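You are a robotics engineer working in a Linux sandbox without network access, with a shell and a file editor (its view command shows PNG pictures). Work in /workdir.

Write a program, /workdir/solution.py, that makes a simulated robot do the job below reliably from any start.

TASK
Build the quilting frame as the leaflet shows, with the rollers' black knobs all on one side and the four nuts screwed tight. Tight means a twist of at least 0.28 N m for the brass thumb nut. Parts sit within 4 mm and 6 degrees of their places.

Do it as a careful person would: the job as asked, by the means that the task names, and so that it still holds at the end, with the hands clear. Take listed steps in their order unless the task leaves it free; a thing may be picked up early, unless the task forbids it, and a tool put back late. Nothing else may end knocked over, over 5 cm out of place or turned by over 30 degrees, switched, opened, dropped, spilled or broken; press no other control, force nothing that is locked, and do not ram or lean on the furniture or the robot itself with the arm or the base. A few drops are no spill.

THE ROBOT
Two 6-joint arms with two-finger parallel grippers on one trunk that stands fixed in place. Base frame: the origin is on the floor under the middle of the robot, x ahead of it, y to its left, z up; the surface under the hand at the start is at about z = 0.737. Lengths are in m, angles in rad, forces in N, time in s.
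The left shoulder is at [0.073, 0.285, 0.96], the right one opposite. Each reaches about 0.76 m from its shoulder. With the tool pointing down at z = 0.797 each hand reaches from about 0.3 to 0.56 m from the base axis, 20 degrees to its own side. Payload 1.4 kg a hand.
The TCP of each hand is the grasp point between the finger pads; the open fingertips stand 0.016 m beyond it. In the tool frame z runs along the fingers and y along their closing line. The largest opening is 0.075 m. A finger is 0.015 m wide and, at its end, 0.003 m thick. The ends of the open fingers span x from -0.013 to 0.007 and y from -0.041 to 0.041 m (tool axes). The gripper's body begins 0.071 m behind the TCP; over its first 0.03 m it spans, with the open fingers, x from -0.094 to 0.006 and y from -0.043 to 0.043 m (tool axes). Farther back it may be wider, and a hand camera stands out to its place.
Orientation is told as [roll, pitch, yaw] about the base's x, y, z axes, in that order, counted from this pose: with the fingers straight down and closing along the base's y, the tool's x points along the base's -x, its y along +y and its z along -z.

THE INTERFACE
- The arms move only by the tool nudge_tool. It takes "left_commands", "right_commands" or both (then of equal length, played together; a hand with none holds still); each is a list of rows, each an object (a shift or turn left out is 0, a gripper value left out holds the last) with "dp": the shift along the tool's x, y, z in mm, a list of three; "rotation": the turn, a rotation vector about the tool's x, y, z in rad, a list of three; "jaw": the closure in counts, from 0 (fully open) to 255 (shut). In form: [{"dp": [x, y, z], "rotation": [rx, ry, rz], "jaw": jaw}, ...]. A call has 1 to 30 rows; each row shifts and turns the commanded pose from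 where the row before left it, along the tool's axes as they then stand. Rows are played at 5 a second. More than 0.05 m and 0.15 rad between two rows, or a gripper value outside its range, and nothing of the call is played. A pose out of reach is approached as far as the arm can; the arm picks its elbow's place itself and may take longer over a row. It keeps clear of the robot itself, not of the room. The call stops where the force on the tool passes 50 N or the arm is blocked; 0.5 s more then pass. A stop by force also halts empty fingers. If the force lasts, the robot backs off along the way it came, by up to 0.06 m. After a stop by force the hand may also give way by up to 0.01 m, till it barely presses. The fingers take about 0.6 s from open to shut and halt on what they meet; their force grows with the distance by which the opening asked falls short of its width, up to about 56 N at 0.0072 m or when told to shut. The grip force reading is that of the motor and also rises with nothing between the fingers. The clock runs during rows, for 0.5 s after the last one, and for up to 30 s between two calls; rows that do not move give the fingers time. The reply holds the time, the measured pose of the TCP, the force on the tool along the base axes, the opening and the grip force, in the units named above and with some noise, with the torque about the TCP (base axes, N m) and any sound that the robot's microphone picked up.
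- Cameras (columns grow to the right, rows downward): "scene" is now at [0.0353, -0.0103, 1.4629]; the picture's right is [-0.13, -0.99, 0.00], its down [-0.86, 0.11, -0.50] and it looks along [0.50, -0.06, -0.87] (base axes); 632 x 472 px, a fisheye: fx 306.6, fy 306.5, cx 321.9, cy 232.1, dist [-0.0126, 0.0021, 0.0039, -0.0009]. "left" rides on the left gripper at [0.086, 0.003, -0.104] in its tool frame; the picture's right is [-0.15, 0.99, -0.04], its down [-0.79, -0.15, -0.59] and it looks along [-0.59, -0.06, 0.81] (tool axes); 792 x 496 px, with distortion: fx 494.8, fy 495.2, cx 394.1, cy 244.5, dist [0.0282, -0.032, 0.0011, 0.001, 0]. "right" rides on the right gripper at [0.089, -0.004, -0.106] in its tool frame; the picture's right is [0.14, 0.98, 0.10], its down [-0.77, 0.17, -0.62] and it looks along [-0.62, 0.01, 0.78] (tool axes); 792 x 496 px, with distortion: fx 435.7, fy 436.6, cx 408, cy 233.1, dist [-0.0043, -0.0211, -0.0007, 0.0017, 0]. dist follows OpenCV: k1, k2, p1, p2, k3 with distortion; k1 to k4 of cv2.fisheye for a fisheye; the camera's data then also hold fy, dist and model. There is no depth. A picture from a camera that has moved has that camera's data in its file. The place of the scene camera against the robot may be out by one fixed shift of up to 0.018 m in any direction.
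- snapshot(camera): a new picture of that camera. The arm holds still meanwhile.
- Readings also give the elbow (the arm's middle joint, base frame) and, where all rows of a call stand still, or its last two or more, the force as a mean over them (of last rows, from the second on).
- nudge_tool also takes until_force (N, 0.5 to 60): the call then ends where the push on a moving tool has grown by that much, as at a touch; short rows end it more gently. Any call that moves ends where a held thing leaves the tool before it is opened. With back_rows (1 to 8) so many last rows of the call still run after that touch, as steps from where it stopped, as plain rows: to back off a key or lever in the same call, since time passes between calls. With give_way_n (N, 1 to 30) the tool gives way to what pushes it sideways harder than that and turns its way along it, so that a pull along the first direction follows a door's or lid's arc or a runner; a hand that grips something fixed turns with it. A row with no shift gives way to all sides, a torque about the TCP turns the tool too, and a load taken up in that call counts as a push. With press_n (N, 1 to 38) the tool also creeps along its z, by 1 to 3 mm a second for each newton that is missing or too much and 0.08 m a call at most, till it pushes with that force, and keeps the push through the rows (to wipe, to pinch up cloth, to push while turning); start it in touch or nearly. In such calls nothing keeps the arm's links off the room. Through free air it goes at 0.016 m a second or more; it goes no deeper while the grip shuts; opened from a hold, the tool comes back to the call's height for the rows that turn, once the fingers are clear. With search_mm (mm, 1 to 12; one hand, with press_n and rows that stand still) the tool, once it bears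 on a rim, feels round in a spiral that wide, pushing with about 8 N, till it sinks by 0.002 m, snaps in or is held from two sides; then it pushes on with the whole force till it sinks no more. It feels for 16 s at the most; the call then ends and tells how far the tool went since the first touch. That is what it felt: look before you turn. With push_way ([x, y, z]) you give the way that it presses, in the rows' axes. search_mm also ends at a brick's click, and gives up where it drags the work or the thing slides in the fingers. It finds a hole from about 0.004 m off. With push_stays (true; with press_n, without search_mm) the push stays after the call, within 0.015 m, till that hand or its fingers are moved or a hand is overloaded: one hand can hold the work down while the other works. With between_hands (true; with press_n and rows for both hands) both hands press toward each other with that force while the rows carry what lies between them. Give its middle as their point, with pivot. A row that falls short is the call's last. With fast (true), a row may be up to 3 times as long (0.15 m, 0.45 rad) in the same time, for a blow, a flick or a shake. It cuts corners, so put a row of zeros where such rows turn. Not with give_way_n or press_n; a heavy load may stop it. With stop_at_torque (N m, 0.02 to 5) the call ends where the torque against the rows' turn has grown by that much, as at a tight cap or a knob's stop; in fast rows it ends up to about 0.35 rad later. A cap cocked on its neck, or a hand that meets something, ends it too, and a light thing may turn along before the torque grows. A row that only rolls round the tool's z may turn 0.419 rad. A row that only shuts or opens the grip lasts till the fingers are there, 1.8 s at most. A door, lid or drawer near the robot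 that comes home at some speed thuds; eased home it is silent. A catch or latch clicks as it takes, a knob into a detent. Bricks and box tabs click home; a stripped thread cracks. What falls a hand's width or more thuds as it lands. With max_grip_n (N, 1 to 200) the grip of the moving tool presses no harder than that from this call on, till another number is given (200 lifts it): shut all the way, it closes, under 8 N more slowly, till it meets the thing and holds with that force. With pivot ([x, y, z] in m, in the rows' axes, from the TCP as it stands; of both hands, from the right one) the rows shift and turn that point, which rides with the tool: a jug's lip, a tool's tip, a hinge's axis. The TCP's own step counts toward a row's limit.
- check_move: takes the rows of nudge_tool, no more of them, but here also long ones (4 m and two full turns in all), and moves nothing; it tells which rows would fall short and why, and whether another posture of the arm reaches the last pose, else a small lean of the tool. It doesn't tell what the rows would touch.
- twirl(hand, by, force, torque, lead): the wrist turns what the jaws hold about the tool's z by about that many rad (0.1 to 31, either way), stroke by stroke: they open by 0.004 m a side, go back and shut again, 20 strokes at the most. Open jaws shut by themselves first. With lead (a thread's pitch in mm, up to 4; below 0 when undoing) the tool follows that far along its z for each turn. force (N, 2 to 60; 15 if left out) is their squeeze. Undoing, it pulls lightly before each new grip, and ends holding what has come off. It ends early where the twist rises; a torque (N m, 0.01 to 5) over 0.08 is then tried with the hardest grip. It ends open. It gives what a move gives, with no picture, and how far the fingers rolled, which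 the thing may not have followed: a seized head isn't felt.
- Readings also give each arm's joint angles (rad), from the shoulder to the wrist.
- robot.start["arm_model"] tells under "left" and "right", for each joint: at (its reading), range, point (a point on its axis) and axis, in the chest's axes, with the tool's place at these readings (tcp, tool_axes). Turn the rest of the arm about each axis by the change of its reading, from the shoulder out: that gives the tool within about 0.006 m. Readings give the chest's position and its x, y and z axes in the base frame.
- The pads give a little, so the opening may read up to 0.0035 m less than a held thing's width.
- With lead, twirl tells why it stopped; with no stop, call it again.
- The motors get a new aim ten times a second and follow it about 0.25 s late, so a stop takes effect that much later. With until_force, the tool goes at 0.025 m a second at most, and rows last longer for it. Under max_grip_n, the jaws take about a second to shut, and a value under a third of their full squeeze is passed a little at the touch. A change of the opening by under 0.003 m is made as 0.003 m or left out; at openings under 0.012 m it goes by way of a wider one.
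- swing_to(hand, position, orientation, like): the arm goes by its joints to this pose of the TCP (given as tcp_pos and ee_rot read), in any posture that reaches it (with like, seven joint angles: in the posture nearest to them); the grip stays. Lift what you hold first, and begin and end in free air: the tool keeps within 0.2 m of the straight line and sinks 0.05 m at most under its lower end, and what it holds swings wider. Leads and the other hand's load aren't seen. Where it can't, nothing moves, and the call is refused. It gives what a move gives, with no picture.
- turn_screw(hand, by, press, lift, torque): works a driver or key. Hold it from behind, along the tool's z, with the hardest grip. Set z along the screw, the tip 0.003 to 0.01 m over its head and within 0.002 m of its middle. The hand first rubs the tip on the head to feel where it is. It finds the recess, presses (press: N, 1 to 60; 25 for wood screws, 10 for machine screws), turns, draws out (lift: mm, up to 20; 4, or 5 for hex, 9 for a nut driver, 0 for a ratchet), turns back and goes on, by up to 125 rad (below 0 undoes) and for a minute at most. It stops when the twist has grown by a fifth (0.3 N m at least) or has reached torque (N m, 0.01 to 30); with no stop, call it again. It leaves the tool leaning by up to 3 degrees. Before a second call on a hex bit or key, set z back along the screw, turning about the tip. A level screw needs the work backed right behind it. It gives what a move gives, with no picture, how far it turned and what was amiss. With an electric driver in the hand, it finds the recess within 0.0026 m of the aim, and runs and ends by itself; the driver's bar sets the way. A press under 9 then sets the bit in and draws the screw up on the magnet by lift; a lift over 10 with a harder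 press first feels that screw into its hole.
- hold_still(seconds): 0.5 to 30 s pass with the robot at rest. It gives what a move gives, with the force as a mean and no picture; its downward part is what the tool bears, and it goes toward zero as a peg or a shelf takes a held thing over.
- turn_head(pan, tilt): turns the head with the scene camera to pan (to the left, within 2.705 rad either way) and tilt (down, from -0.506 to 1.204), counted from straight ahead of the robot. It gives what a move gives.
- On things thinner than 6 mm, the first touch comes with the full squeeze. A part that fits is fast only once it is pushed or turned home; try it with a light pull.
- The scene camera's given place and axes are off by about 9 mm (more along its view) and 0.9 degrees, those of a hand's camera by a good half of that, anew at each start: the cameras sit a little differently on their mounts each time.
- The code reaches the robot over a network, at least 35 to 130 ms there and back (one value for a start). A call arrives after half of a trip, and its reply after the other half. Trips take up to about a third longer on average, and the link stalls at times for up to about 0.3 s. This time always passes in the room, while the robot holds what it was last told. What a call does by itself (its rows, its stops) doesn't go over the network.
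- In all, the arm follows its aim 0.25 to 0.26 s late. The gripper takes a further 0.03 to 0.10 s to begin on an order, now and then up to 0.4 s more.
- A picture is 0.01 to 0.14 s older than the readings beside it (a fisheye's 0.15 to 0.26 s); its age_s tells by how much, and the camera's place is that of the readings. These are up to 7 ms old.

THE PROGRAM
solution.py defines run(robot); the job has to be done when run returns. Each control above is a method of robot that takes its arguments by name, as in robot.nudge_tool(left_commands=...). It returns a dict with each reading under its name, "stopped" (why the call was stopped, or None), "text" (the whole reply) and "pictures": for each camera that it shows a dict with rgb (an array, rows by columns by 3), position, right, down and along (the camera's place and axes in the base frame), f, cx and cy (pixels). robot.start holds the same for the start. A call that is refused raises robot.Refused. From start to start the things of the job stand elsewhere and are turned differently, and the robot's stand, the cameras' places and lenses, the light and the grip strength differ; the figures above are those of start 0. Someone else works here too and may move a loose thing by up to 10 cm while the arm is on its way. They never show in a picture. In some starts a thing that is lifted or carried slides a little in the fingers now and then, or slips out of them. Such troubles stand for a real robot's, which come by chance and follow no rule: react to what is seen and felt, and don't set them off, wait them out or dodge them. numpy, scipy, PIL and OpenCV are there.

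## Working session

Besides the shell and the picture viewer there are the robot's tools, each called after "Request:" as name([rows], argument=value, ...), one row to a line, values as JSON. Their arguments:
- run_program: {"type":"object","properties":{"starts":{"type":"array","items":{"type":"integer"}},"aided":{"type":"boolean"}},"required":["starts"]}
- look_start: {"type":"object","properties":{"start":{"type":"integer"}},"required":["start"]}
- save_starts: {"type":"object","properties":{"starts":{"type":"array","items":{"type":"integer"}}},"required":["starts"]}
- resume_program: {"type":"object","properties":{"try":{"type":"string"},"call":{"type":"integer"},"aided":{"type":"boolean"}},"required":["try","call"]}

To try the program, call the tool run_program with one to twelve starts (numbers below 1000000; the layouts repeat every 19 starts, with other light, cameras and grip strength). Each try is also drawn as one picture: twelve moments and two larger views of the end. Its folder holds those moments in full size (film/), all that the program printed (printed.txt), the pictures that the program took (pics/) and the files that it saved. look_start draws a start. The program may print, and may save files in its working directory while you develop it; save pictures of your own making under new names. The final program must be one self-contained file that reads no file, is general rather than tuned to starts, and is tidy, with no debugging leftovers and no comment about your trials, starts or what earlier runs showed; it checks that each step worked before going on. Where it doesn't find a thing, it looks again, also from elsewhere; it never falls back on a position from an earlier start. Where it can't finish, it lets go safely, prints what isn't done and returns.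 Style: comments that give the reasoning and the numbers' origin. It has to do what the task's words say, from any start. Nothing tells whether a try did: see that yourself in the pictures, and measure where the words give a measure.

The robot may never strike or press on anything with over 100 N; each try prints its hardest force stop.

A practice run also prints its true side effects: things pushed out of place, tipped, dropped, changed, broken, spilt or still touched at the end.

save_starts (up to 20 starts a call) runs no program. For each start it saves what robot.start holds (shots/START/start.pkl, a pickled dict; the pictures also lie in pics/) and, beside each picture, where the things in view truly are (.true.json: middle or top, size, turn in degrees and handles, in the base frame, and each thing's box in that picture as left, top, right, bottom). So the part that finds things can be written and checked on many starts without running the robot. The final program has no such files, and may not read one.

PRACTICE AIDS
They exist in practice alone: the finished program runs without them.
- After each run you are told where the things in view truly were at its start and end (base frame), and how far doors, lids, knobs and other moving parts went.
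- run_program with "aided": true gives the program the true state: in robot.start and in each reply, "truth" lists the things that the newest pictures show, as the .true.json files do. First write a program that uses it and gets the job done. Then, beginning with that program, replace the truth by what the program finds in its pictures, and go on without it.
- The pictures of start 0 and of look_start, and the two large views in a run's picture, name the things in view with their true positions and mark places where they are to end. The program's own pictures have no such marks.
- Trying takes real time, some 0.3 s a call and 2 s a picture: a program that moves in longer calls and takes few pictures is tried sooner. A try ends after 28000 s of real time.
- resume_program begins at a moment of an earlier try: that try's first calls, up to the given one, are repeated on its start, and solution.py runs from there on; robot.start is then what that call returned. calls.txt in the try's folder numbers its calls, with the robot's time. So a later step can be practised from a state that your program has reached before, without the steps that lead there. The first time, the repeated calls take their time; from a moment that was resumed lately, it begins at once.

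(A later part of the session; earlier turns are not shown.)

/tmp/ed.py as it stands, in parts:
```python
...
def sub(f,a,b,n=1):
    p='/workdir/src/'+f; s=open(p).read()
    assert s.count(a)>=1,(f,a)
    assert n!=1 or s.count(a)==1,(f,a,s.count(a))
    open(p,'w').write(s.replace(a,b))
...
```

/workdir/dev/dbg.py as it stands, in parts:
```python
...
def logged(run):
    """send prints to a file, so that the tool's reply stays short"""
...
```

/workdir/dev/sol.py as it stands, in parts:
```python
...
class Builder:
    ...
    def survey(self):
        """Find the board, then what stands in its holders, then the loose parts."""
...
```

```bash
cd /workdir && sed -n 1,290p src/g_job.py
```

```text
def frame_places(base):
    """The leaflet's steps.  Within a step the far places come first: the hand then never has
    to reach over what it has built."""
    def place(kind, x, y, z, entry, supports=(), yaw=0.0):
        return Place(kind, base, flat(np.array([x, y, z]) * MM, yaw), entry, supports)

    sides, rail_top = (SOCKET_Y, -SOCKET_Y), LEG_BODY + RAIL_HEIGHT
    legs = [place('leg', x, y, 0, TENON) for x in (SOCKET_X, -SOCKET_X) for y in sides]
    rails = [place('rail', 0, y, LEG_BODY + RAIL_HEIGHT / 2, STUD, legs[i::2]) for i, y in enumerate(sides)]
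    rollers = [place('roller', k * NOTCH_PITCH, 0, rail_top - NOTCH_DEPTH + AXLE / 2, 19, rails, -np.pi / 2)
               for k in (1, 0, -1)]
    keepers = [place('keeper', 0, y, rail_top + KEEPER_HEIGHT / 2, STUD - RAIL_HEIGHT, legs[i::2])
               for i, y in enumerate(sides)]
    nuts = [place('nut', *leg.relative[:2, 3] / MM, LEG_BODY + STUD + NUT_HEIGHT / 2 - NUT_ENTRY, NUT_ENTRY, [leg])
            for leg in legs]
    return legs + rails + rollers + keepers + nuts


SLIP = np.array([5 * MM, .7 * MM, 5 * MM, 1.5 * DEG, 6 * DEG, 1.5 * DEG])  # between the pads
SHOVE = spread(8, 0, 0, 4)                                               # along the mat
# How many degrees short of lying upright, or on its side, a part may be let go and still fall
# that way: some 15 to 20 less than its section's tipping angle.
SHORT_OF_FLAT = dict(keeper=[38], rail=[22, 32], nut=[25, 10])
TWIST = .4  # N m: the 0.28 that is asked, and enough to spare for the reading's error


class Screwing:
    """Turns a nut with the fingers: the hand swings round the stud, opens and swings back.
    The robot's own twirl would need the hand upright, which the far studs do not allow."""

    def __init__(self, world, planner, place):
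        self.world, self.planner, self.place, self.nut = world, planner, place, place.part
        self.arm, self.tilt, self.first, self.last = planner.strokes(self.nut, self.seat())
        self.middle = self.yaw = (self.first + self.last) / 2
        self.unseen = np.inf  # how far the nut has been turned since the last picture

    def seat(self):
        way = STUD - NUT_ENTRY - RAIL_HEIGHT - KEEPER_HEIGHT
        return shifted(self.world.where(self.place), -way * self.world.mm * EZ)

    def gap(self):
        return (self.nut.pose - self.seat())[2, 3]

    def hold(self, yaw):
        return self.planner.nut_grip(self.nut.pose, yaw, self.tilt)

    def swing(self, yaw, force=None):
        """Round the stud to a yaw; returns the torque that is read about the vertical."""
        yaws = np.linspace(self.yaw, yaw, int(abs(yaw - self.yaw) / .125) + 2)[1:]
        path = [self.arm.reach(self.hold(y), .01) for y in yaws]
        if any(q is None for q in path):
            raise Trouble('a nut has got out of reach')
        self.arm.follow(path, force)
        self.yaw = yaw
        return self.arm.value('moment')[2]

    def grasp(self, yaw, force):
        w, arm = self.world, self.arm
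        self.swing(yaw)
        for _ in range(3):
            if self.unseen > 150 * DEG:
                w.loosen(w.base, spread(.4, 0, 0, .1))  # it creeps on the mat
                w.look(arm)
                self.unseen = 0.0
            arm.settle(self.hold(yaw), PADS, (1.8, 1.8, 1.8, 40, 40, 80), tries=3)
            arm.jaws(0, force)
            if -.004 < arm.opening - NUT_DIAMETER * w.mm < .002:
                return
            arm.jaws(NUT_OPENING)
            self.unseen = np.inf
        raise Trouble('the grip missed a nut on its stud')

    def stroke(self, push):
        """The gentle grip lets the pads slide before they drag the frame, and at the seat."""
        self.grasp(self.first, 12)
        self.swing(self.last, -push * EZ)
        self.arm.jaws(NUT_OPENING)
        self.unseen += self.first - self.last
        sunk = PITCH * MM * (self.first - self.last) / (2 * np.pi)
        self.nut.relative = shifted(self.nut.relative, -EZ * np.clip(self.gap(), 0, sunk))
        self.world.loosen(self.nut, spread(0, .4 * sunk / MM, 0, 0))
        self.world.refresh()
        return sunk

    def tighten(self, force):
        """A short, firm stroke in steps of 5 degrees, each of which adds about 0.07 N m.  Returns
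        the twist reached: the torque read, less the joints' friction as felt with open jaws."""
        yaws = self.middle + np.arange(25, -26, -5) * DEG
        yaws = yaws[(yaws < self.first + DEG) & (yaws > self.last - DEG)]
        self.swing(yaws[0])
        friction = np.median([self.swing(yaw) for yaw in yaws[2::2]])
        self.unseen = np.inf
        self.grasp(yaws[0], force)
        twists = [0.0]
        for yaw in yaws[1:]:
            twists.append(self.swing(yaw, 0 * EZ) - friction)
            if sorted(twists)[-2] > TWIST:  # twice, as one reading may be a stray
                break
        print('      twist', force, round(friction, 2), np.round(twists, 2).tolist(), 'gap', round(self.gap() * 1000, 1))
        self.arm.follow([self.arm.q], 0 * EZ)
        self.arm.jaws(NUT_OPENING)
        return sorted(twists)[-2]

    def drive(self):
        """Down to the seat, then tight."""
        left = self.gap()
        for i in itertools.count():
            seated = self.gap() < .3 * MM or left < -1.5 * MM
            left -= self.stroke(3 if i < 2 else 1)  # a push of 3 N starts the thread
            print('      stroke', i, round(self.gap() * 1000, 1), round(left * 1000, 1))
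            if seated:
                break
        for force in (40, 200, 200):
            twist = self.tighten(force)
            if twist > TWIST:
                break
            if twist < TWIST / 3:  # not at the seat yet
                for _ in range(int(np.pi / (self.first - self.last)) + 1):
                    self.stroke(1)
        if twist < TWIST - .05:
            raise Trouble(f'a nut took a twist of only {twist:.2f} N m')
        if self.gap() > .002:
            raise Trouble('a nut is stuck above its seat')


class Builder:
    """The job itself.  Each step looks before it acts, and checks what came of it."""

    def __init__(self, robot):
        self.link = Link(robot)
        self.world = World(self.link)
        self.finder, self.planner = Finder(self.world), Planner(self.world)
        self.places = frame_places(self.world.base)
        self.grip = None

    # --- getting about
    def park(self, arm):
        """Out to the side, where the arm hides nothing from the head camera.  Not with a part,
        which would fall to the floor if it slipped there."""
        w, goal = self.world, tool_pose([.25, .5 * arm.side, .99], .8 * arm.side)
        if not arm.held and norm(arm.pose[:3, 3] - goal[:3, 3]) > .04:
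            blind = w.board.relative is None  # at the start the hands are above everything
            arm.follow(self.planner.eased(arm, [arm.q, arm.reach(goal)]) if blind else self.planner.way(arm, goal))
            w.refresh()

    def travel(self, arm, goal):
        self.world.refresh()
        self.park(self.world.other(arm))
        arm.follow(self.planner.way(arm, goal))
        self.world.refresh()

    def rise(self, arm, height, step=.008):
        """Straight up; where the arm is too short for that, up and back along the fingers."""
        start = arm.true_pose(arm.q)
        for share in (0, .3, .7):
            path = arm.line(shifted(start, height * unit(EZ - share * 3 * start[:3, 2])), step)
            if path:
                break
        arm.follow(path or self.planner.eased(arm, [arm.q, self.planner.raised(arm, arm.q, start, start[2, 3] + height, 0)]))
        self.world.refresh()

    def view(self, point, suspects=None, swing=0.0, arm=None):
        """Look at a point with a hand's camera, below the fingertips, where nothing hides it."""
        w, options = self.world, []
        for arm, yaw, tilt in itertools.product([arm] if arm else w.arms, np.arange(-1.2, 1.3, .4), (-.15, .1, .35)):
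            out = point[:2] - arm.foot
            M = tool_pose(0 * EZ, np.arctan2(out[1], out[0]) + yaw, tilt)
            sight = M[:3, :3] @ [-.44, 0, .9]
            eye = point + sight / sight[2] * (w.board.pose[2, 3] + .32 - point[2])
            M = shifted(M, eye - apply(M, arm.camera[:3, 3]))
            hidden = cast(w.known() + [DECK], eye, [point - eye])[0][0] < .88
            options.append((self.planner.strain(arm, M, 0) + (yaw - swing) ** 2 / 2 + tilt + 2 * hidden + 2 * norm(out), arm, M))
        for cost, arm, M in sorted(options, key=lambda option: option[0]):
            if cost < np.inf and self.planner.gap(apply(M, self.planner.balls[arm][0]), self.planner.balls[arm][1]) > .02:
                self.travel(arm, M)
                if arm.opening < .07:
                    arm.jaws(.075)
                return w.look(arm, suspects)
        return self.overview()

    def overview(self, suspects=None):
        for arm in self.world.arms:
            self.park(arm)
        return self.world.look(None, suspects)

    # --- finding
    def survey(self):
        """Find the board, then what stands in its holders, then the loose parts."""
        w = self.world
        for arm in w.arms:
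            self.park(arm)
        for pan, tilt in ((0, 1.05), (.3, .95), (-.3, .95), (0, 1.2)):
            self.link.call('turn_head', pan=pan, tilt=tilt)
            picture = w.snapshot()
            if self.finder.board(picture):
                break
        else:
            raise Trouble('the project board is not to be seen')
        for k, leg in enumerate(b for b in w.bodies if b.kind == 'leg'):
            hole = np.array([(k - 1.5) * RACK_PITCH, RACK_Y, RACK_HEIGHT]) * MM
            w.put(leg, w.board, w.on(w.board, flat(hole)), spread(.6, .3, .2, 2))
        for arm, y in itertools.product(w.arms[::-1], (.1, .33)):
            picture = self.view(apply(w.board.pose, [0, y * arm.side, 0]), arm=arm)
        for k, roller in enumerate(b for b in w.bodies if b.kind == 'roller'):
            notch = np.array([CRADLE_X, CRADLE_Y + (k - 1) * CRADLE_PITCH, CRADLE_AXIS]) * MM
            self.finder.choose(picture, roller, [w.on(w.board, flat(notch, yaw)) for yaw in (0, np.pi)],
                               np.array([3, .5, .3, 0, 0, 3]) * 1e-3, GOOD_MATCH)
        self.seek(('keeper', 'rail', 'nut'), 1)

    def loose(self, kind):
        return [b for b in self.world.known(kind) if all(place.part is not b for place in self.places)]

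    def seek(self, kinds, spare, swing=0.0):
        """The head camera is too coarse to tell how a part lies: it only shows where to look
        with a hand.  spare: how many spots to try beyond the number of parts that are missing."""
        w, picture = self.world, self.overview()
        for kind, spots in [(kind, self.finder.proposals(picture, kind)) for kind in kinds]:
            tried, count = [], len(w.missing(kind)) + spare
            for point, _ in spots:
                fresh = all(norm(point - other) > .06 for other in tried) and not self.finder.explained(point)
                if fresh and w.missing(kind) and len(tried) < count:
                    self.finder.parts(self.view(point, swing=swing))
                    tried.append(point)

    def search(self, kind):
        """Look till a part of this kind is at hand: where the head camera suggests, then all
        over the work area, beginning where one was last seen or else behind the leg rack."""
        w = self.world
        last = next((b.pose[:2, 3] for b in w.missing(kind) if b.pose[2, 3]), apply(w.board.pose, [0, -.48, 0])[:2])
        spots = apply(w.board.pose, [[x, y, 0] for x in (0, -.18, .16) for y in np.arange(-.48, .5, .16)])
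        spots = sorted([np.r_[last, spots[0, 2]], *spots], key=lambda spot: norm(spot[:2] - last))
        if w.missing(kind):
            self.seek([kind], 1)
        for swing, count in ((0, 1), (.7, 1), (-.7, len(spots)), (.4, len(spots))):
            if not self.loose(kind):
                self.seek([kind], 3, swing)
            for spot in spots[:count]:
                if not self.loose(kind):
                    self.finder.parts(self.view(spot, swing=swing))

    def confirm(self, part, seek):
        """Raise unless a part showed in the last picture, or does from elsewhere within seek of
        where it is believed; it then counts as missing."""
        if part.match < GOOD_MATCH:
            self.view(part.pose[:3, 3], {self.world.base: SHOVE, part: seek}, swing=.4)
        if part.match < GOOD_MATCH - .05 and part.seen > 8:
            self.world.forget(part)
            raise Trouble(f'a {part.kind} is not where it was expected')

    # --- taking and putting
    def choose(self, place):
        """Which part to take how, and where to: its place, or a spot for a change of grip."""
        w, planner = self.world, self.planner
        self.search(place.kind)
        goal = w.where(place)[:3, 3]
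        parts = sorted(self.loose(place.kind), key=lambda b: norm(b.pose[:3, 3] - goal))
        if not parts:
            raise Trouble(f'no {place.kind} is to be seen')
        for arm in w.arms:
            self.park(arm)
        best = (np.inf,)
        for part in parts:
            # A part that lies farther off is better kept for a place nearer to it.
            detour = 4 * (norm(part.pose[:3, 3] - goal) - norm(parts[0].pose[:3, 3] - goal))
            plan = planner.transfer(part, place, limit=best[0] - detour) if best[0] > .5 else None
            if plan:
                best = (plan[0] + detour, *plan[1:], place, part)
        for part in parts:
            if best[0] > 2:
                plan = planner.relay(part, place, self.relay_spots(part, place), best[0] - 1)
                best = (*plan, part) if plan else best
        if len(best) == 1:
            raise Trouble(f'no way to get a {place.kind} to its place')
        return best[1:]

    def relay_spots(self, part, place):
        """Where a part can wait for a new grip: a leg in a free socket, a keeper bar on the rollers,
        anything on the mat.  What lies on a wrong face is also tipped over by a quarter turn."""
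        w, spots = self.world, []
        upward = abs(part.pose[2, 2]) if part.kind == 'keeper' else 1 if part.kind == 'roller' else part.pose[2, 2]
        roll = np.arccos(round(.7 * upward))
        if part.kind == 'leg':
            spots += [Place('leg', w.base, p.relative, p.entry) for p in self.places[3::-1] if not p.part and p is not place]
        if part.kind == 'keeper':
            height = LEG_BODY + RAIL_HEIGHT - NOTCH_DEPTH + (AXLE + ROLLER_DIAMETER + KEEPER_HEIGHT) / 2
            spots.append(Place('keeper', w.base, flat([0, 0, height * MM])))
        ways = [] if part.kind == 'leg' and not roll else [(roll, 0)]
        if roll and part.kind != 'leg':
            ways.insert(0, (roll - np.pi / 2, SHORT_OF_FLAT[part.kind][int(roll > 2)] * DEG))
        arms = [min(w.arms, key=lambda arm: norm(arm.foot - M[:2, 3])) for M in (part.pose, w.where(place))]
```

```bash
cd /workdir && sed -n 290,545p src/g_job.py; cat dev/dbg.py dev/find3.py dev/ed.py dev/build.sh; cat solution.py
```

```text
        arms = [min(w.arms, key=lambda arm: norm(arm.foot - M[:2, 3])) for M in (part.pose, w.where(place))]
        for way in ways:
            spots += itertools.islice(self.planner.free_spots(part, arms[:1] if way[1] else arms, *way), 24 if roll else 10)
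        return spots

    def take(self, part, arm, grip):
        w = self.world

        def above(height):
            return shifted(part.pose @ grip.relative, height * EZ)

        arm.jaws(grip.opening)
        self.travel(arm, above(.04))
        for height in (.016, .004):
            before = part.pose
            w.look(arm, {part: SHOVE})
            if part.match < GOOD_MATCH - .05 and part.seen > 8:
                w.forget(part)
                raise Trouble(f'a {part.kind} is no longer where it was')
            if norm(difference(part.pose, before) * [1, 1, 1, 0, 0, .06]) > .008:
                raise Trouble(f'a {part.kind} has moved')
            arm.move(above(height), .007)
        narrow = grip.opening - grip.width < .012
        miss = arm.settle(above(0), PADS, (1, 1, 1, 25, 25, 25) if narrow else (1.6, 1.6, 1, 25, 25, 25), tries=4)
        if norm(miss[:3]) > .005:
            raise Trouble(f'the hand does not get to a {part.kind}')
        # Shut gently first, so that the part is centred and not flicked away.
        arm.jaws(0, 12)
        arm.jaws(0)
        if not -.004 < arm.opening - grip.width < .002:
            arm.jaws(grip.opening)
            w.forget(part)
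            raise Trouble(f'the grip missed a {part.kind}')
        w.refresh()
        w.put(part, arm, self.squared(arm, part, grip), np.array([.8, .4, .8, 8, 14, 8]) * 1e-3)
        arm.held, self.grip = part, grip
        self.rise(arm, .025 + (STUD * w.mm if part.pose[2, 3] > w.base.pose[2, 3] + .06 else 0), .005)
        self.check_grip(arm)

    @staticmethod
    def squared(arm, part, grip):
        """A part's pose once the pads have centred it and turned it square to themselves."""
        relative, planned = inverse(arm.pose) @ part.pose, inverse(grip.relative)
        relative = turned(relative, np.cross(relative[:3, :3] @ grip.relative[:3, 1], EY), 0 * EZ)
        relative[1, 3] = planned[1, 3]
        return arm.pose @ relative

    def check_grip(self, arm, loaded=False, suspects=None):
        """See how the part sits in the fingers now."""
        if arm.opening < self.grip.width / 2:
            raise Trouble(f'a {arm.held.kind} slipped out of the fingers')
        self.world.loosen(arm.held, SLIP / 12)
        return self.world.look(arm, {arm.held: SLIP, **(suspects or {})}, loaded)

    def put(self, arm, place):
        """Bring the held part over its place, lower it in, let go and see how it sits."""
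        w, part = self.world, arm.held
        S = self.planner.best_turn(arm, place, self.grip.opening)
        if S is None:
            raise Trouble(f'a {part.kind} cannot be put down with this grip')
        entry = place.entry * w.mm

        def above(height):
            return shifted(w.where(place) @ S @ inverse(part.relative), height * EZ)

        self.travel(arm, above(entry + .016))
        self.check_grip(arm, suspects={w.base: SHOVE})
        if entry:
            frame = w.family(w.base)
            if sum((b.match - .4) * b.seen for b in frame) < -3:
                raise Trouble('the base is no longer where it was')
            arm.move(above(entry + .004), .004)
            for _ in range(3):
                self.check_grip(arm)
                tip = apply(part.relative, -EZ * TENON * w.mm * (part.kind == 'leg'))
                before = arm.q
                yaw = dict(leg=20, nut=200).get(part.kind, 8)
                arm.settle(above(entry + .003), tip, (.7, .7, 1.5, 20, 20, yaw), tries=4)
                if before is arm.q:
                    break
        self.lower(arm, above, entry)
        self.let_go(arm, place, S)

    def lower(self, arm, above, entry):
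        """Down in stages.  Where the part bears on a rim, a light push and a small spiral with
        some twisting let it find the opening."""
        part, stalls = arm.held, 0

        def height():
            return (arm.true_pose(arm.q) @ part.relative - above(0) @ part.relative)[2, 3]

        while True:
            goal = max(height() - .011, -.003)
            arm.move(above(goal), .004, 0 * EZ)
            print('      lower', round(goal * 1000, 1), round(height() * 1000, 1))
            if goal > -.003 and height() < goal + .003:
                continue
            if not entry:
                return
            self.check_grip(arm, loaded=True)
            before = height()
            print('      seen', round(height() * 1000, 1))
            if before < .0012:
                return
            self.wiggle(arm, above(before), .003 + .0015 * stalls, 3 + 3 * (before < entry - .004))
            print('      wiggled', round(height() * 1000, 1))
            if height() < .002:
                return
            stalls += height() > before - .003
            if stalls == 3:
                self.rise(arm, entry + .012 - height(), .004)
                raise Trouble(f'a {part.kind} does not go in')

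    @staticmethod
    def wiggle(arm, M, radius, push):
        path, middle = [], (M @ arm.held.relative)[:3, 3]
        for i, share in enumerate([*np.linspace(0, 1, 25), .6, .2, 0]):
            offset = share * radius * turn(i * np.pi / 4 * EZ)[:, 0]
            twist = share * 10 * radius * np.sin(i * 1.2) * EZ
            path.append(arm.reach(shifted(turned(M, twist, middle), offset), .01))
        arm.follow([q for q in path if q is not None] or [arm.q], -push * EZ)

    def let_go(self, arm, place, S):
        w, part = self.world, arm.held
        arm.follow([arm.q], 0 * EZ)  # takes the load off
        arm.jaws(self.grip.opening)
        arm.held = None
        w.loosen(w.base, spread(1, 0, 0, .4))
        deviations = spread(.6, 1.5, .7, 2 * (part.kind == 'leg')) if place.entry else spread(2, .5, 0, 2)
        w.put(part, place.parent, w.where(place.landing) @ S, deviations)
        if place.landing is not place:  # out from under the part, which lies on the lower finger
            arm.move(shifted(arm.pose, -.03 * arm.pose[:3, 2]), .005)
        self.rise(arm, .035)
        seek = spread(3, 8, 4, 3) if place.entry else SHOVE
        w.look(arm, {w.base: SHOVE, part: seek})
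        self.confirm(part, seek)
        if place.entry:
            miss = difference(part.pose, w.where(place) @ S)
            print('      sits', miss * 1000, part.match)
            if norm(miss[:3]) > .0025 or norm(miss[3:5]) > 2.5 * DEG:
                raise Trouble(f'a {part.kind} does not sit right')
            # Its seat now tells its pose better than a picture does.
            w.put(part, place.parent, w.where(place) @ S,
                  spread(.35, .8 if part.kind == 'nut' else .1, .05, 2 * (part.kind == 'leg')))
        place.part = part

    # --- the steps
    def fill(self, place):
        for _ in range(5):
            arm = next((arm for arm in self.world.arms if arm.held), None)
            if arm:
                self.put(arm, self.fitting(arm, [place]) or self.fitting(arm, self.relay_spots(arm.held, place)) or place)
            else:
                arm, grip, target, part = self.choose(place)
                print('TAKE', part.kind, self.places.index(place), arm.name, target is place, np.arccos(-(part.pose @ grip.relative)[2, 2]) / DEG, grip.width)
                self.take(part, arm, grip)
                self.put(arm, target)
            if place.part:
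                return
        raise Trouble(f'a {place.kind} does not get to its place')

    def fitting(self, arm, places):
        """The first of some places at which a hand can put down what it holds."""
        return next((p for p in places if self.planner.best_turn(arm, p, self.grip.opening) is not None), None)

    def screw(self, place):
        w, nut = self.world, place.part
        for arm in w.arms:
            if norm(arm.pose[:3, 3] - nut.pose[:3, 3]) > .1:
                self.park(arm)
        work = Screwing(w, self.planner, place)
        print('SCREW', work.arm.name, np.array([work.tilt, work.first, work.last]) / DEG, work.gap())
        work.arm.jaws(NUT_OPENING)
        self.travel(work.arm, shifted(work.hold(work.yaw), .02 * EZ))
        w.look(work.arm, {w.base: SHOVE})
        if nut.match < GOOD_MATCH - .1:
            place.part = None
            self.confirm(nut, spread(0, 4, 0, 0))
            place.part = nut
            self.travel(work.arm, shifted(work.hold(work.yaw), .02 * EZ))
            work.arm.jaws(NUT_OPENING)
        work.arm.move(work.hold(work.yaw), .005)
        work.drive()
        place.tight = True
        self.rise(work.arm, .035)

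    def recover(self):
        """After trouble: note what has fallen, get the hands clear, and see where the base is."""
        w = self.world
        for arm in w.arms:
            if arm.held and arm.opening < self.grip.width / 2:
                w.forget(arm.held)
                arm.held = None
            if not arm.held and arm.value('grip_force') > 5:  # it stopped while it gripped something
                arm.jaws(arm.opening + .014)
            w.refresh()
            for _ in range(2):
                if self.planner.hand_gap(arm, arm.q, arm.pose, arm.opening, load=arm.held) < .01:
                    self.rise(arm, .035, .005)
        self.overview({w.base: spread(40, 0, 0, 8)})

    def build(self):
        """Step by step; each place may fail a number of times before the job is given up."""
        failures, troubled = dict.fromkeys(self.places, 0), False
        self.survey()
        while not all(place.done for place in self.places):
            place = next(place for place in self.places if not place.done)
            try:
                if troubled:
                    self.recover()
                (self.screw if place.part else self.fill)(place)
                troubled = False
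            except Trouble as trouble:
                failures[place] += 1
                if failures[place] > 7:
                    raise
                print(f'Trying again, as {trouble}.')
                troubled = True

    def withdraw(self, arm):
        """Lay down what a hand still holds, and take it clear of the work."""
        w = self.world
        if arm.held:
            place = next(place for place in self.places if not place.done)
            spot = self.fitting(arm, self.relay_spots(arm.held, place)[::-1])
            with contextlib.suppress(Trouble):
                self.put(arm, spot or place)
        if arm.held:  # no spot suits its grip: straight down onto whatever is there
            while self.planner.hand_gap(arm, arm.q, arm.pose, arm.opening, load=arm.held) > .006:
                arm.move(shifted(arm.pose, -.006 * EZ))
                w.refresh()
            arm.jaws(self.grip.opening)
            w.put(arm.held, w.board, arm.held.pose, SHOVE)
            arm.held = None
            self.rise(arm, .04)
        self.park(arm)


def run(robot):
    builder = Builder(robot)
    try:
        builder.build()
    except Trouble as trouble:
        print(f'Giving up, as {trouble}.')
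    for arm in builder.world.arms:
        try:
            builder.withdraw(arm)
        except Trouble as trouble:
            print(f'The {arm.name} hand may not be clear of the work: {trouble}.')
    left = [f'{place.kind} {"tight" if place.part else "in place"}' for place in builder.places if not place.done]
    print('Not done: ' + ', '.join(left) + '.' if left else 'The frame is built and its four nuts are tight.')
"""Development hooks: logging, overlays, checkpoints. Not part of the final program."""
import sys, os, pickle, time, glob
os.environ.setdefault('OPENBLAS_NUM_THREADS','1')
sys.path.insert(0,'/workdir/dev')
import sol
from sol import *
np.set_printoptions(precision=1,suppress=True,linewidth=170)
NAMES={'frame leg':'leg','notched rail':'rail','quilt roller':'roller','keeper bar':'keeper','brass thumb nut':'nut','frame base':'base','project board':'board'}
class Rec:
    def __init__(s,robot,n0=0):
        s.robot=robot; s.start=robot.start; s.Refused=robot.Refused; s.n=n0; s.truth=robot.start.get('truth')
        s.f=open('log.pkl','wb'); s.put('start',{},robot.start)
    def put(s,n,k,r):
        r=dict(r); r['pictures']={c:{a:b for a,b in p.items() if a!='rgb'} for c,p in r.get('pictures',{}).items()}
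        pickle.dump((n,k,r),s.f); s.f.flush()
    def __getattr__(s,n):
        if n.startswith('__'): raise AttributeError(n)
        def f(**k):
            try: r=getattr(s.robot,n)(**k)
            except s.Refused as e: print('   REFUSED',n,e); raise
            s.n+=1; s.put(n,k,r); s.truth=r.get('truth',s.truth)
            ex=[l for l in r['text'].split('\n') if not l.startswith(('t:','left_','right_','chest','head pan','taken','left joints allow','right joints allow'))]
            if ex or r['stopped']: print('   #%d %s:'%(s.n,n),r['stopped'],'|'.join(ex)[:400])
            return r
        return f
def overlay(w,pic,sc=1):
    scn=w.scenery(pic)
    E=Edges(pic,scn,[b for b in scn if b.kind not in ('arm','robot')])
    im=cv2.resize(pic.rgb[...,::-1].astype(np.uint8),None,fx=sc,fy=sc,interpolation=cv2.INTER_CUBIC)
    if len(E.pixels):
        o,wt=E.candidates(pic,4); _,bel=nearest_edges(o,wt,0*o[:,0],1.2)
        for p,b in zip(E.pixels,bel): cv2.circle(im,tuple((((p+.5)*sc-.5)*16).round().astype(int)),14,(0,255,0) if b>.4 else (0,0,255),-1,cv2.LINE_AA,4)
    return im[::-1,::-1].copy() if pic.arm else im
def dump(obj,link,f):
    r=link.robot; link.robot=None
    try: pickle.dump(obj,open(f,'wb'))
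    finally: link.robot=r
_absorb=World.absorb
SAVE=[True]
def absorb(w,pic,*a,**k):
    n=getattr(w.link.robot,'n',0); name=pic.arm.name if pic.arm else 'scene'; t=time.process_time()
    if SAVE[0]:
        os.makedirs('dbg',exist_ok=True); rgb,tn,bl=pic.rgb,pic.tones,pic.blurs
        pic.rgb=cv2.imencode('.jpg',rgb.astype(np.uint8),[1,98,cv2.IMWRITE_JPEG_SAMPLING_FACTOR,0x111111])[1]; pic.tones=None; pic.blurs={}
        dump((w,pic,a,k),w.link,'dbg/%04d.pkl'%n); pic.rgb,pic.tones,pic.blurs=rgb,tn,bl
    before={b:b.relative for b in w.known()}; h=pic.pose.copy()
    _absorb(w,pic,*a,**k)
    d=difference(pic.pose,h); s=''
    for b in w.known():
        if b.seen>6:
            e=difference(b.relative,before[b]); big=norm(e[:3])>.001 or norm(e[3:])>.017
            if big or b.match<.65 or isinstance(b.parent,Arm): s+=' %s%d:%.2f/%d'%(b.kind[:3],w.bodies.index(b),b.match,b.seen)+('%s%s'%(e[:3]*1000,e[3:]/DEG) if big else '')
    T=getattr(w.link.robot,'truth',None)
    if T and pic.arm and pic.arm.held: s+=' '+held_error(w,pic.arm.held,T)
    print('  look #%d %s cam %.1fmm %.2fdeg s=%.4f f=%.2f (%.1fs)'%(n,name,norm(d[:3])*1000,norm(d[3:])/DEG,w.scale,pic.arm.fingers.match if pic.arm else 0,time.process_time()-t),s)
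    if SAVE[0]: cv2.imwrite('dbg/%04d.jpg'%n,overlay(w,pic),[1,88])
World.absorb=absorb
def loadlook(run,n):
    w,pic,a,k=pickle.load(open(rundir(run)+'/dbg/%04d.pkl'%n,'rb'))
    pic.rgb=cv2.imdecode(pic.rgb,1).astype(np.float32); pic.tones=tones_of(pic.rgb); SAVE[0]=False
    for b in w.bodies: b.solids=SHAPES[b.kind]; b.__dict__.setdefault('rough',False)
    for x in w.arms:
        if not hasattr(x,'leads'): x.leads,x.leads_P=LEADS.ravel(),np.diag(LEADS_SPREAD.ravel()**2)
    return w,pic,a,k
def from_truth(w,things):
    """rough start values from the truth, for experiments"""
    g={}
    for t in things: g.setdefault(NAMES[t['name']],[]).append(t)
    w.scale=g['roller'][0]['size'][0]/.302; yaw=g['roller'][0]['yaw']*DEG
    r=np.mean([t['centre'] for t in g['roller']],0); l=np.mean([t['centre'] for t in g['leg']],0); c=(r*395+l*338)/733; c[2]=g['nut'][0]['foot_top_z'][0]
    w.put(w.board,None,flat(c,yaw),spread(3,2,0,.7))
    w.put(w.base,w.board,w.on(w.board,flat([.035,0,.02])),spread(1,0,0,.5))
    for k in ('leg','rail','roller','keeper','nut'):
        for b,t in zip([b for b in w.bodies if b.kind==k],g[k]):
            p=np.array(t['centre'])
            if k=='leg': p[2]=c[2]+20*w.mm
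            if k=='roller': p=p-turn(EZ*t['yaw']*DEG)[:,0]*4.5*w.mm
            w.put(b,w.board,flat(p,t['yaw']*DEG),spread(2,.5,0,1*(k!='nut')))
def compare(w,truth):
    out=[]
    for t in truth:
        k=NAMES[t['name']]; off={'leg':51,'base':-10,'board':7}.get(k,0)
        ds=[apply(b.pose,[0,0,off*w.mm])-t['centre'] for b in w.known(k)]
        if ds: out.append('%s%s'%(k[:3],min(ds,key=norm)*1000))
    print('  vs truth',*out)
def resume(robot,run,n):
    w,pic,a,k=loadlook(run,n); w.link.robot=Rec(robot,n); w.absorb(pic,*a,**k); SAVE[0]=True
    return w,w.link.robot
OFF={'leg':[0,0,50.8],'base':[0,0,-10],'roller':[4.7,0,0]}
def held_error(w,h,T):
    def err(b):
        c=apply(b.pose,np.array(OFF.get(b.kind,[0,0,0]))*w.mm); ts=[t for t in T if NAMES.get(t['name'])==b.kind]
        if not ts: return None,None
        t=min(ts,key=lambda t:norm(c-t['centre'])); return (c-t['centre'])*1000,t
    e,t=err(h)
    if t is None: return ''
    refs=sorted([b for b in w.known()[1:] if b is not h],key=lambda b:norm(b.pose[:3,3]-h.pose[:3,3]))[:5]
    r=[x for x in (err(b)[0] for b in refs) if x is not None and norm(x)<15]
    return 'ERR%s tilt %s/%.1f'%(e-(np.mean(r[:3],0) if r else 0),t['tilt'],np.arccos(min(1,abs(h.pose[2,2])))/DEG)
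def start(robot):
    b=Builder(Rec(robot)); b.world.builder=b; return b
def again(robot,run,n):
    w,r=resume(robot,run,n); return w.builder
def rundir(run):
    return glob.glob('/workdir/runs/'+(run if isinstance(run,str) else '%03d_*'%run))[0]
def readlog(run):
    f=open(rundir(run)+'/log.pkl','rb'); L=[]
    while True:
        try: L.append(pickle.load(f))
        except EOFError: return L
def truth_at(run,n=None):
    """latest known truth of each thing (by clustering over the replies up to n)"""
    T=[]
    for _,_,r in readlog(run)[:n]:
        for t in r.get('truth') or []:
            if t['name'] in NAMES: T=[u for u in T if u['name']!=t['name'] or norm(np.subtract(u['centre'],t['centre']))>.015]+[t]
    return T
def to_world(w,T):
    """rigid map from true coordinates to the filter's, by legs and rollers"""
    A,B=[],[]
    for t in T:
        k=NAMES[t['name']]
        if k in ('leg','roller','nut'):
            c=min([apply(b.pose,np.array(OFF.get(k,[0,0,0]))*w.mm) for b in w.known(k)]+[np.zeros(3)],key=lambda c:norm(c-t['centre']))
            if norm(c-t['centre'])<.028: A.append(t['centre']); B.append(c)
    A,B=np.array(A),np.array(B); a,b=A-A.mean(0),B-B.mean(0)
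    R=turn(EZ*np.arctan2((a[:,0]*b[:,1]-a[:,1]*b[:,0]).sum(),(a[:,:2]*b[:,:2]).sum()))
    return pose(R,B.mean(0)-R@A.mean(0))
def logged(run):
    """send prints to a file, so that the tool's reply stays short"""
    def f(robot):
        out=sys.stdout; sys.stdout=open('log.txt','w',buffering=1); t=time.time()
        try: run(robot)
        finally:
            sys.stdout=out
            print(*[l.strip()[:110] for l in open('log.txt') if l.startswith(('Trying','Giving','Not done','The ','!'))][-12:],'real %.0f s, cpu %.0f s'%(time.time()-t,time.process_time()),sep='\n')
    return f
_init=Builder.__init__
def _binit(s,robot):
    _init(s,robot if isinstance(robot,Rec) else Rec(robot)); s.world.builder=s
Builder.__init__=_binit
import sys,io,contextlib; sys.path.insert(0,'/workdir/dev')
from dbg import *
_absorb=sys.modules['dbg']._absorb
def test(run,n,verbose=False):
    T=truth_at(run,n+1)
    w,pic,a,k=loadlook(run,n); _absorb(w,pic,*a,**k); F=Finder(w); G=to_world(w,T); t0=time.time(); o='%s %d'%(run,n)
    for b in w.known():
        if b.kind in('rail','keeper','nut') and b.parent is w.board: w.forget(b)
    buf=io.StringIO()
    with contextlib.redirect_stdout(buf): F.parts(pic)
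    for kind in ('rail','keeper','nut'):
        ts=[t for t in T if NAMES[t['name']]==kind]; hit=[]
        for b in w.known(kind):
            t=min(ts,key=lambda t:norm(b.pose[:3,3]-apply(G,t['centre']))); d=norm(b.pose[:3,3]-apply(G,t['centre'])); hit.append(t)
            dt=np.arccos(np.clip(b.pose[2,2],-1,1))/DEG-t['tilt']
            o+=' %s'%kind[0]+('' if d<.004 and abs(dt)<4 else '!BAD(%.0f,%.0f)'%(d*1000,dt))
        for t in ts:
            e=[apply(G,t['centre']+turn(EZ*t['yaw']*DEG)[:,0]*s*t['size'][0]/2) for s in(-1,1)]
            if t not in hit and pic.inside(pic.project(np.array(e)),15).all(): o+=' miss-%s%s'%(kind[0],(pic.size-pic.project(np.mean(e,0))).astype(int))
    print(o,'%.0fs'%(time.time()-t0),flush=True)
    if verbose: print(buf.getvalue())
    cv2.imwrite('/tmp/f_%s_%d.png'%(run.split('start')[1],n),overlay(w,pic))
    return w,pic,F
if __name__=='__main__':
  for s in sys.argv[1:]:
    run='021_start'+s
    for n in [i for i,(n,k,r) in enumerate(readlog(run)) if k.get('camera') in('left','right')][4:9]: test(run,n)
import re
def sub(f,a,b,n=1):
    p='/workdir/src/'+f; s=open(p).read()
    assert s.count(a)>=1,(f,a)
    assert n!=1 or s.count(a)==1,(f,a,s.count(a))
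    open(p,'w').write(s.replace(a,b))
def between(f,a,b,new):
    p='/workdir/src/'+f; s=open(p).read()
    i=s.index(a); j=s.index(b,i) if b else len(s)
    open(p,'w').write(s[:i]+new+s[j:])
#!/bin/bash
cd /workdir && cat src/[a-z]_*.py > dev/sol.py && python3 -m py_compile dev/sol.py
import sys; sys.path.insert(0,'/workdir/dev')
from dbg import *
def run(robot):
    t0=time.time(); print('began',time.strftime('%X'))
    b=start(robot); w=b.world; b.survey()
    print('found',{k:len(w.known(k)) for k in KIT})
    for k in ('rail','keeper'): b.search(k)
    b.overview(); print('found',{k:[round(x.pose[2,2],2) for x in w.known(k)] for k in ('rail','keeper','nut')}); compare(w,[t for t in w.link.robot.truth if t['name'] in NAMES])
    print('ended',time.strftime('%X'),time.process_time())
```

```bash
cd /workdir && cat > solution.py <<'E'
import sys; sys.path.insert(0,'/workdir/dev')
from dbg import *
run=logged(sol.run)
E
python3 - <<'E'
import sys; sys.path.insert(0,'/workdir/dev')
from ed import *
sub('g_job.py',"""        failures, troubled = dict.fromkeys(self.places, 0), False
        self.survey()
        while""","""        failures, troubled = dict.fromkeys(self.places, 0), False
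        self.survey()
        while""")
E
dev/build.sh; python3 -m pyflakes dev/sol.py 2>&1 | head; df -h /workdir | tail -1; du -sh runs; free -g | head -2
```

```text
python3.13: No module named pyflakes
/dev/vda        252G  2.5G   79G   3% /
674M	runs
               total        used        free      shared  buff/cache   available
Mem:               3           0           3           0           0           3
```

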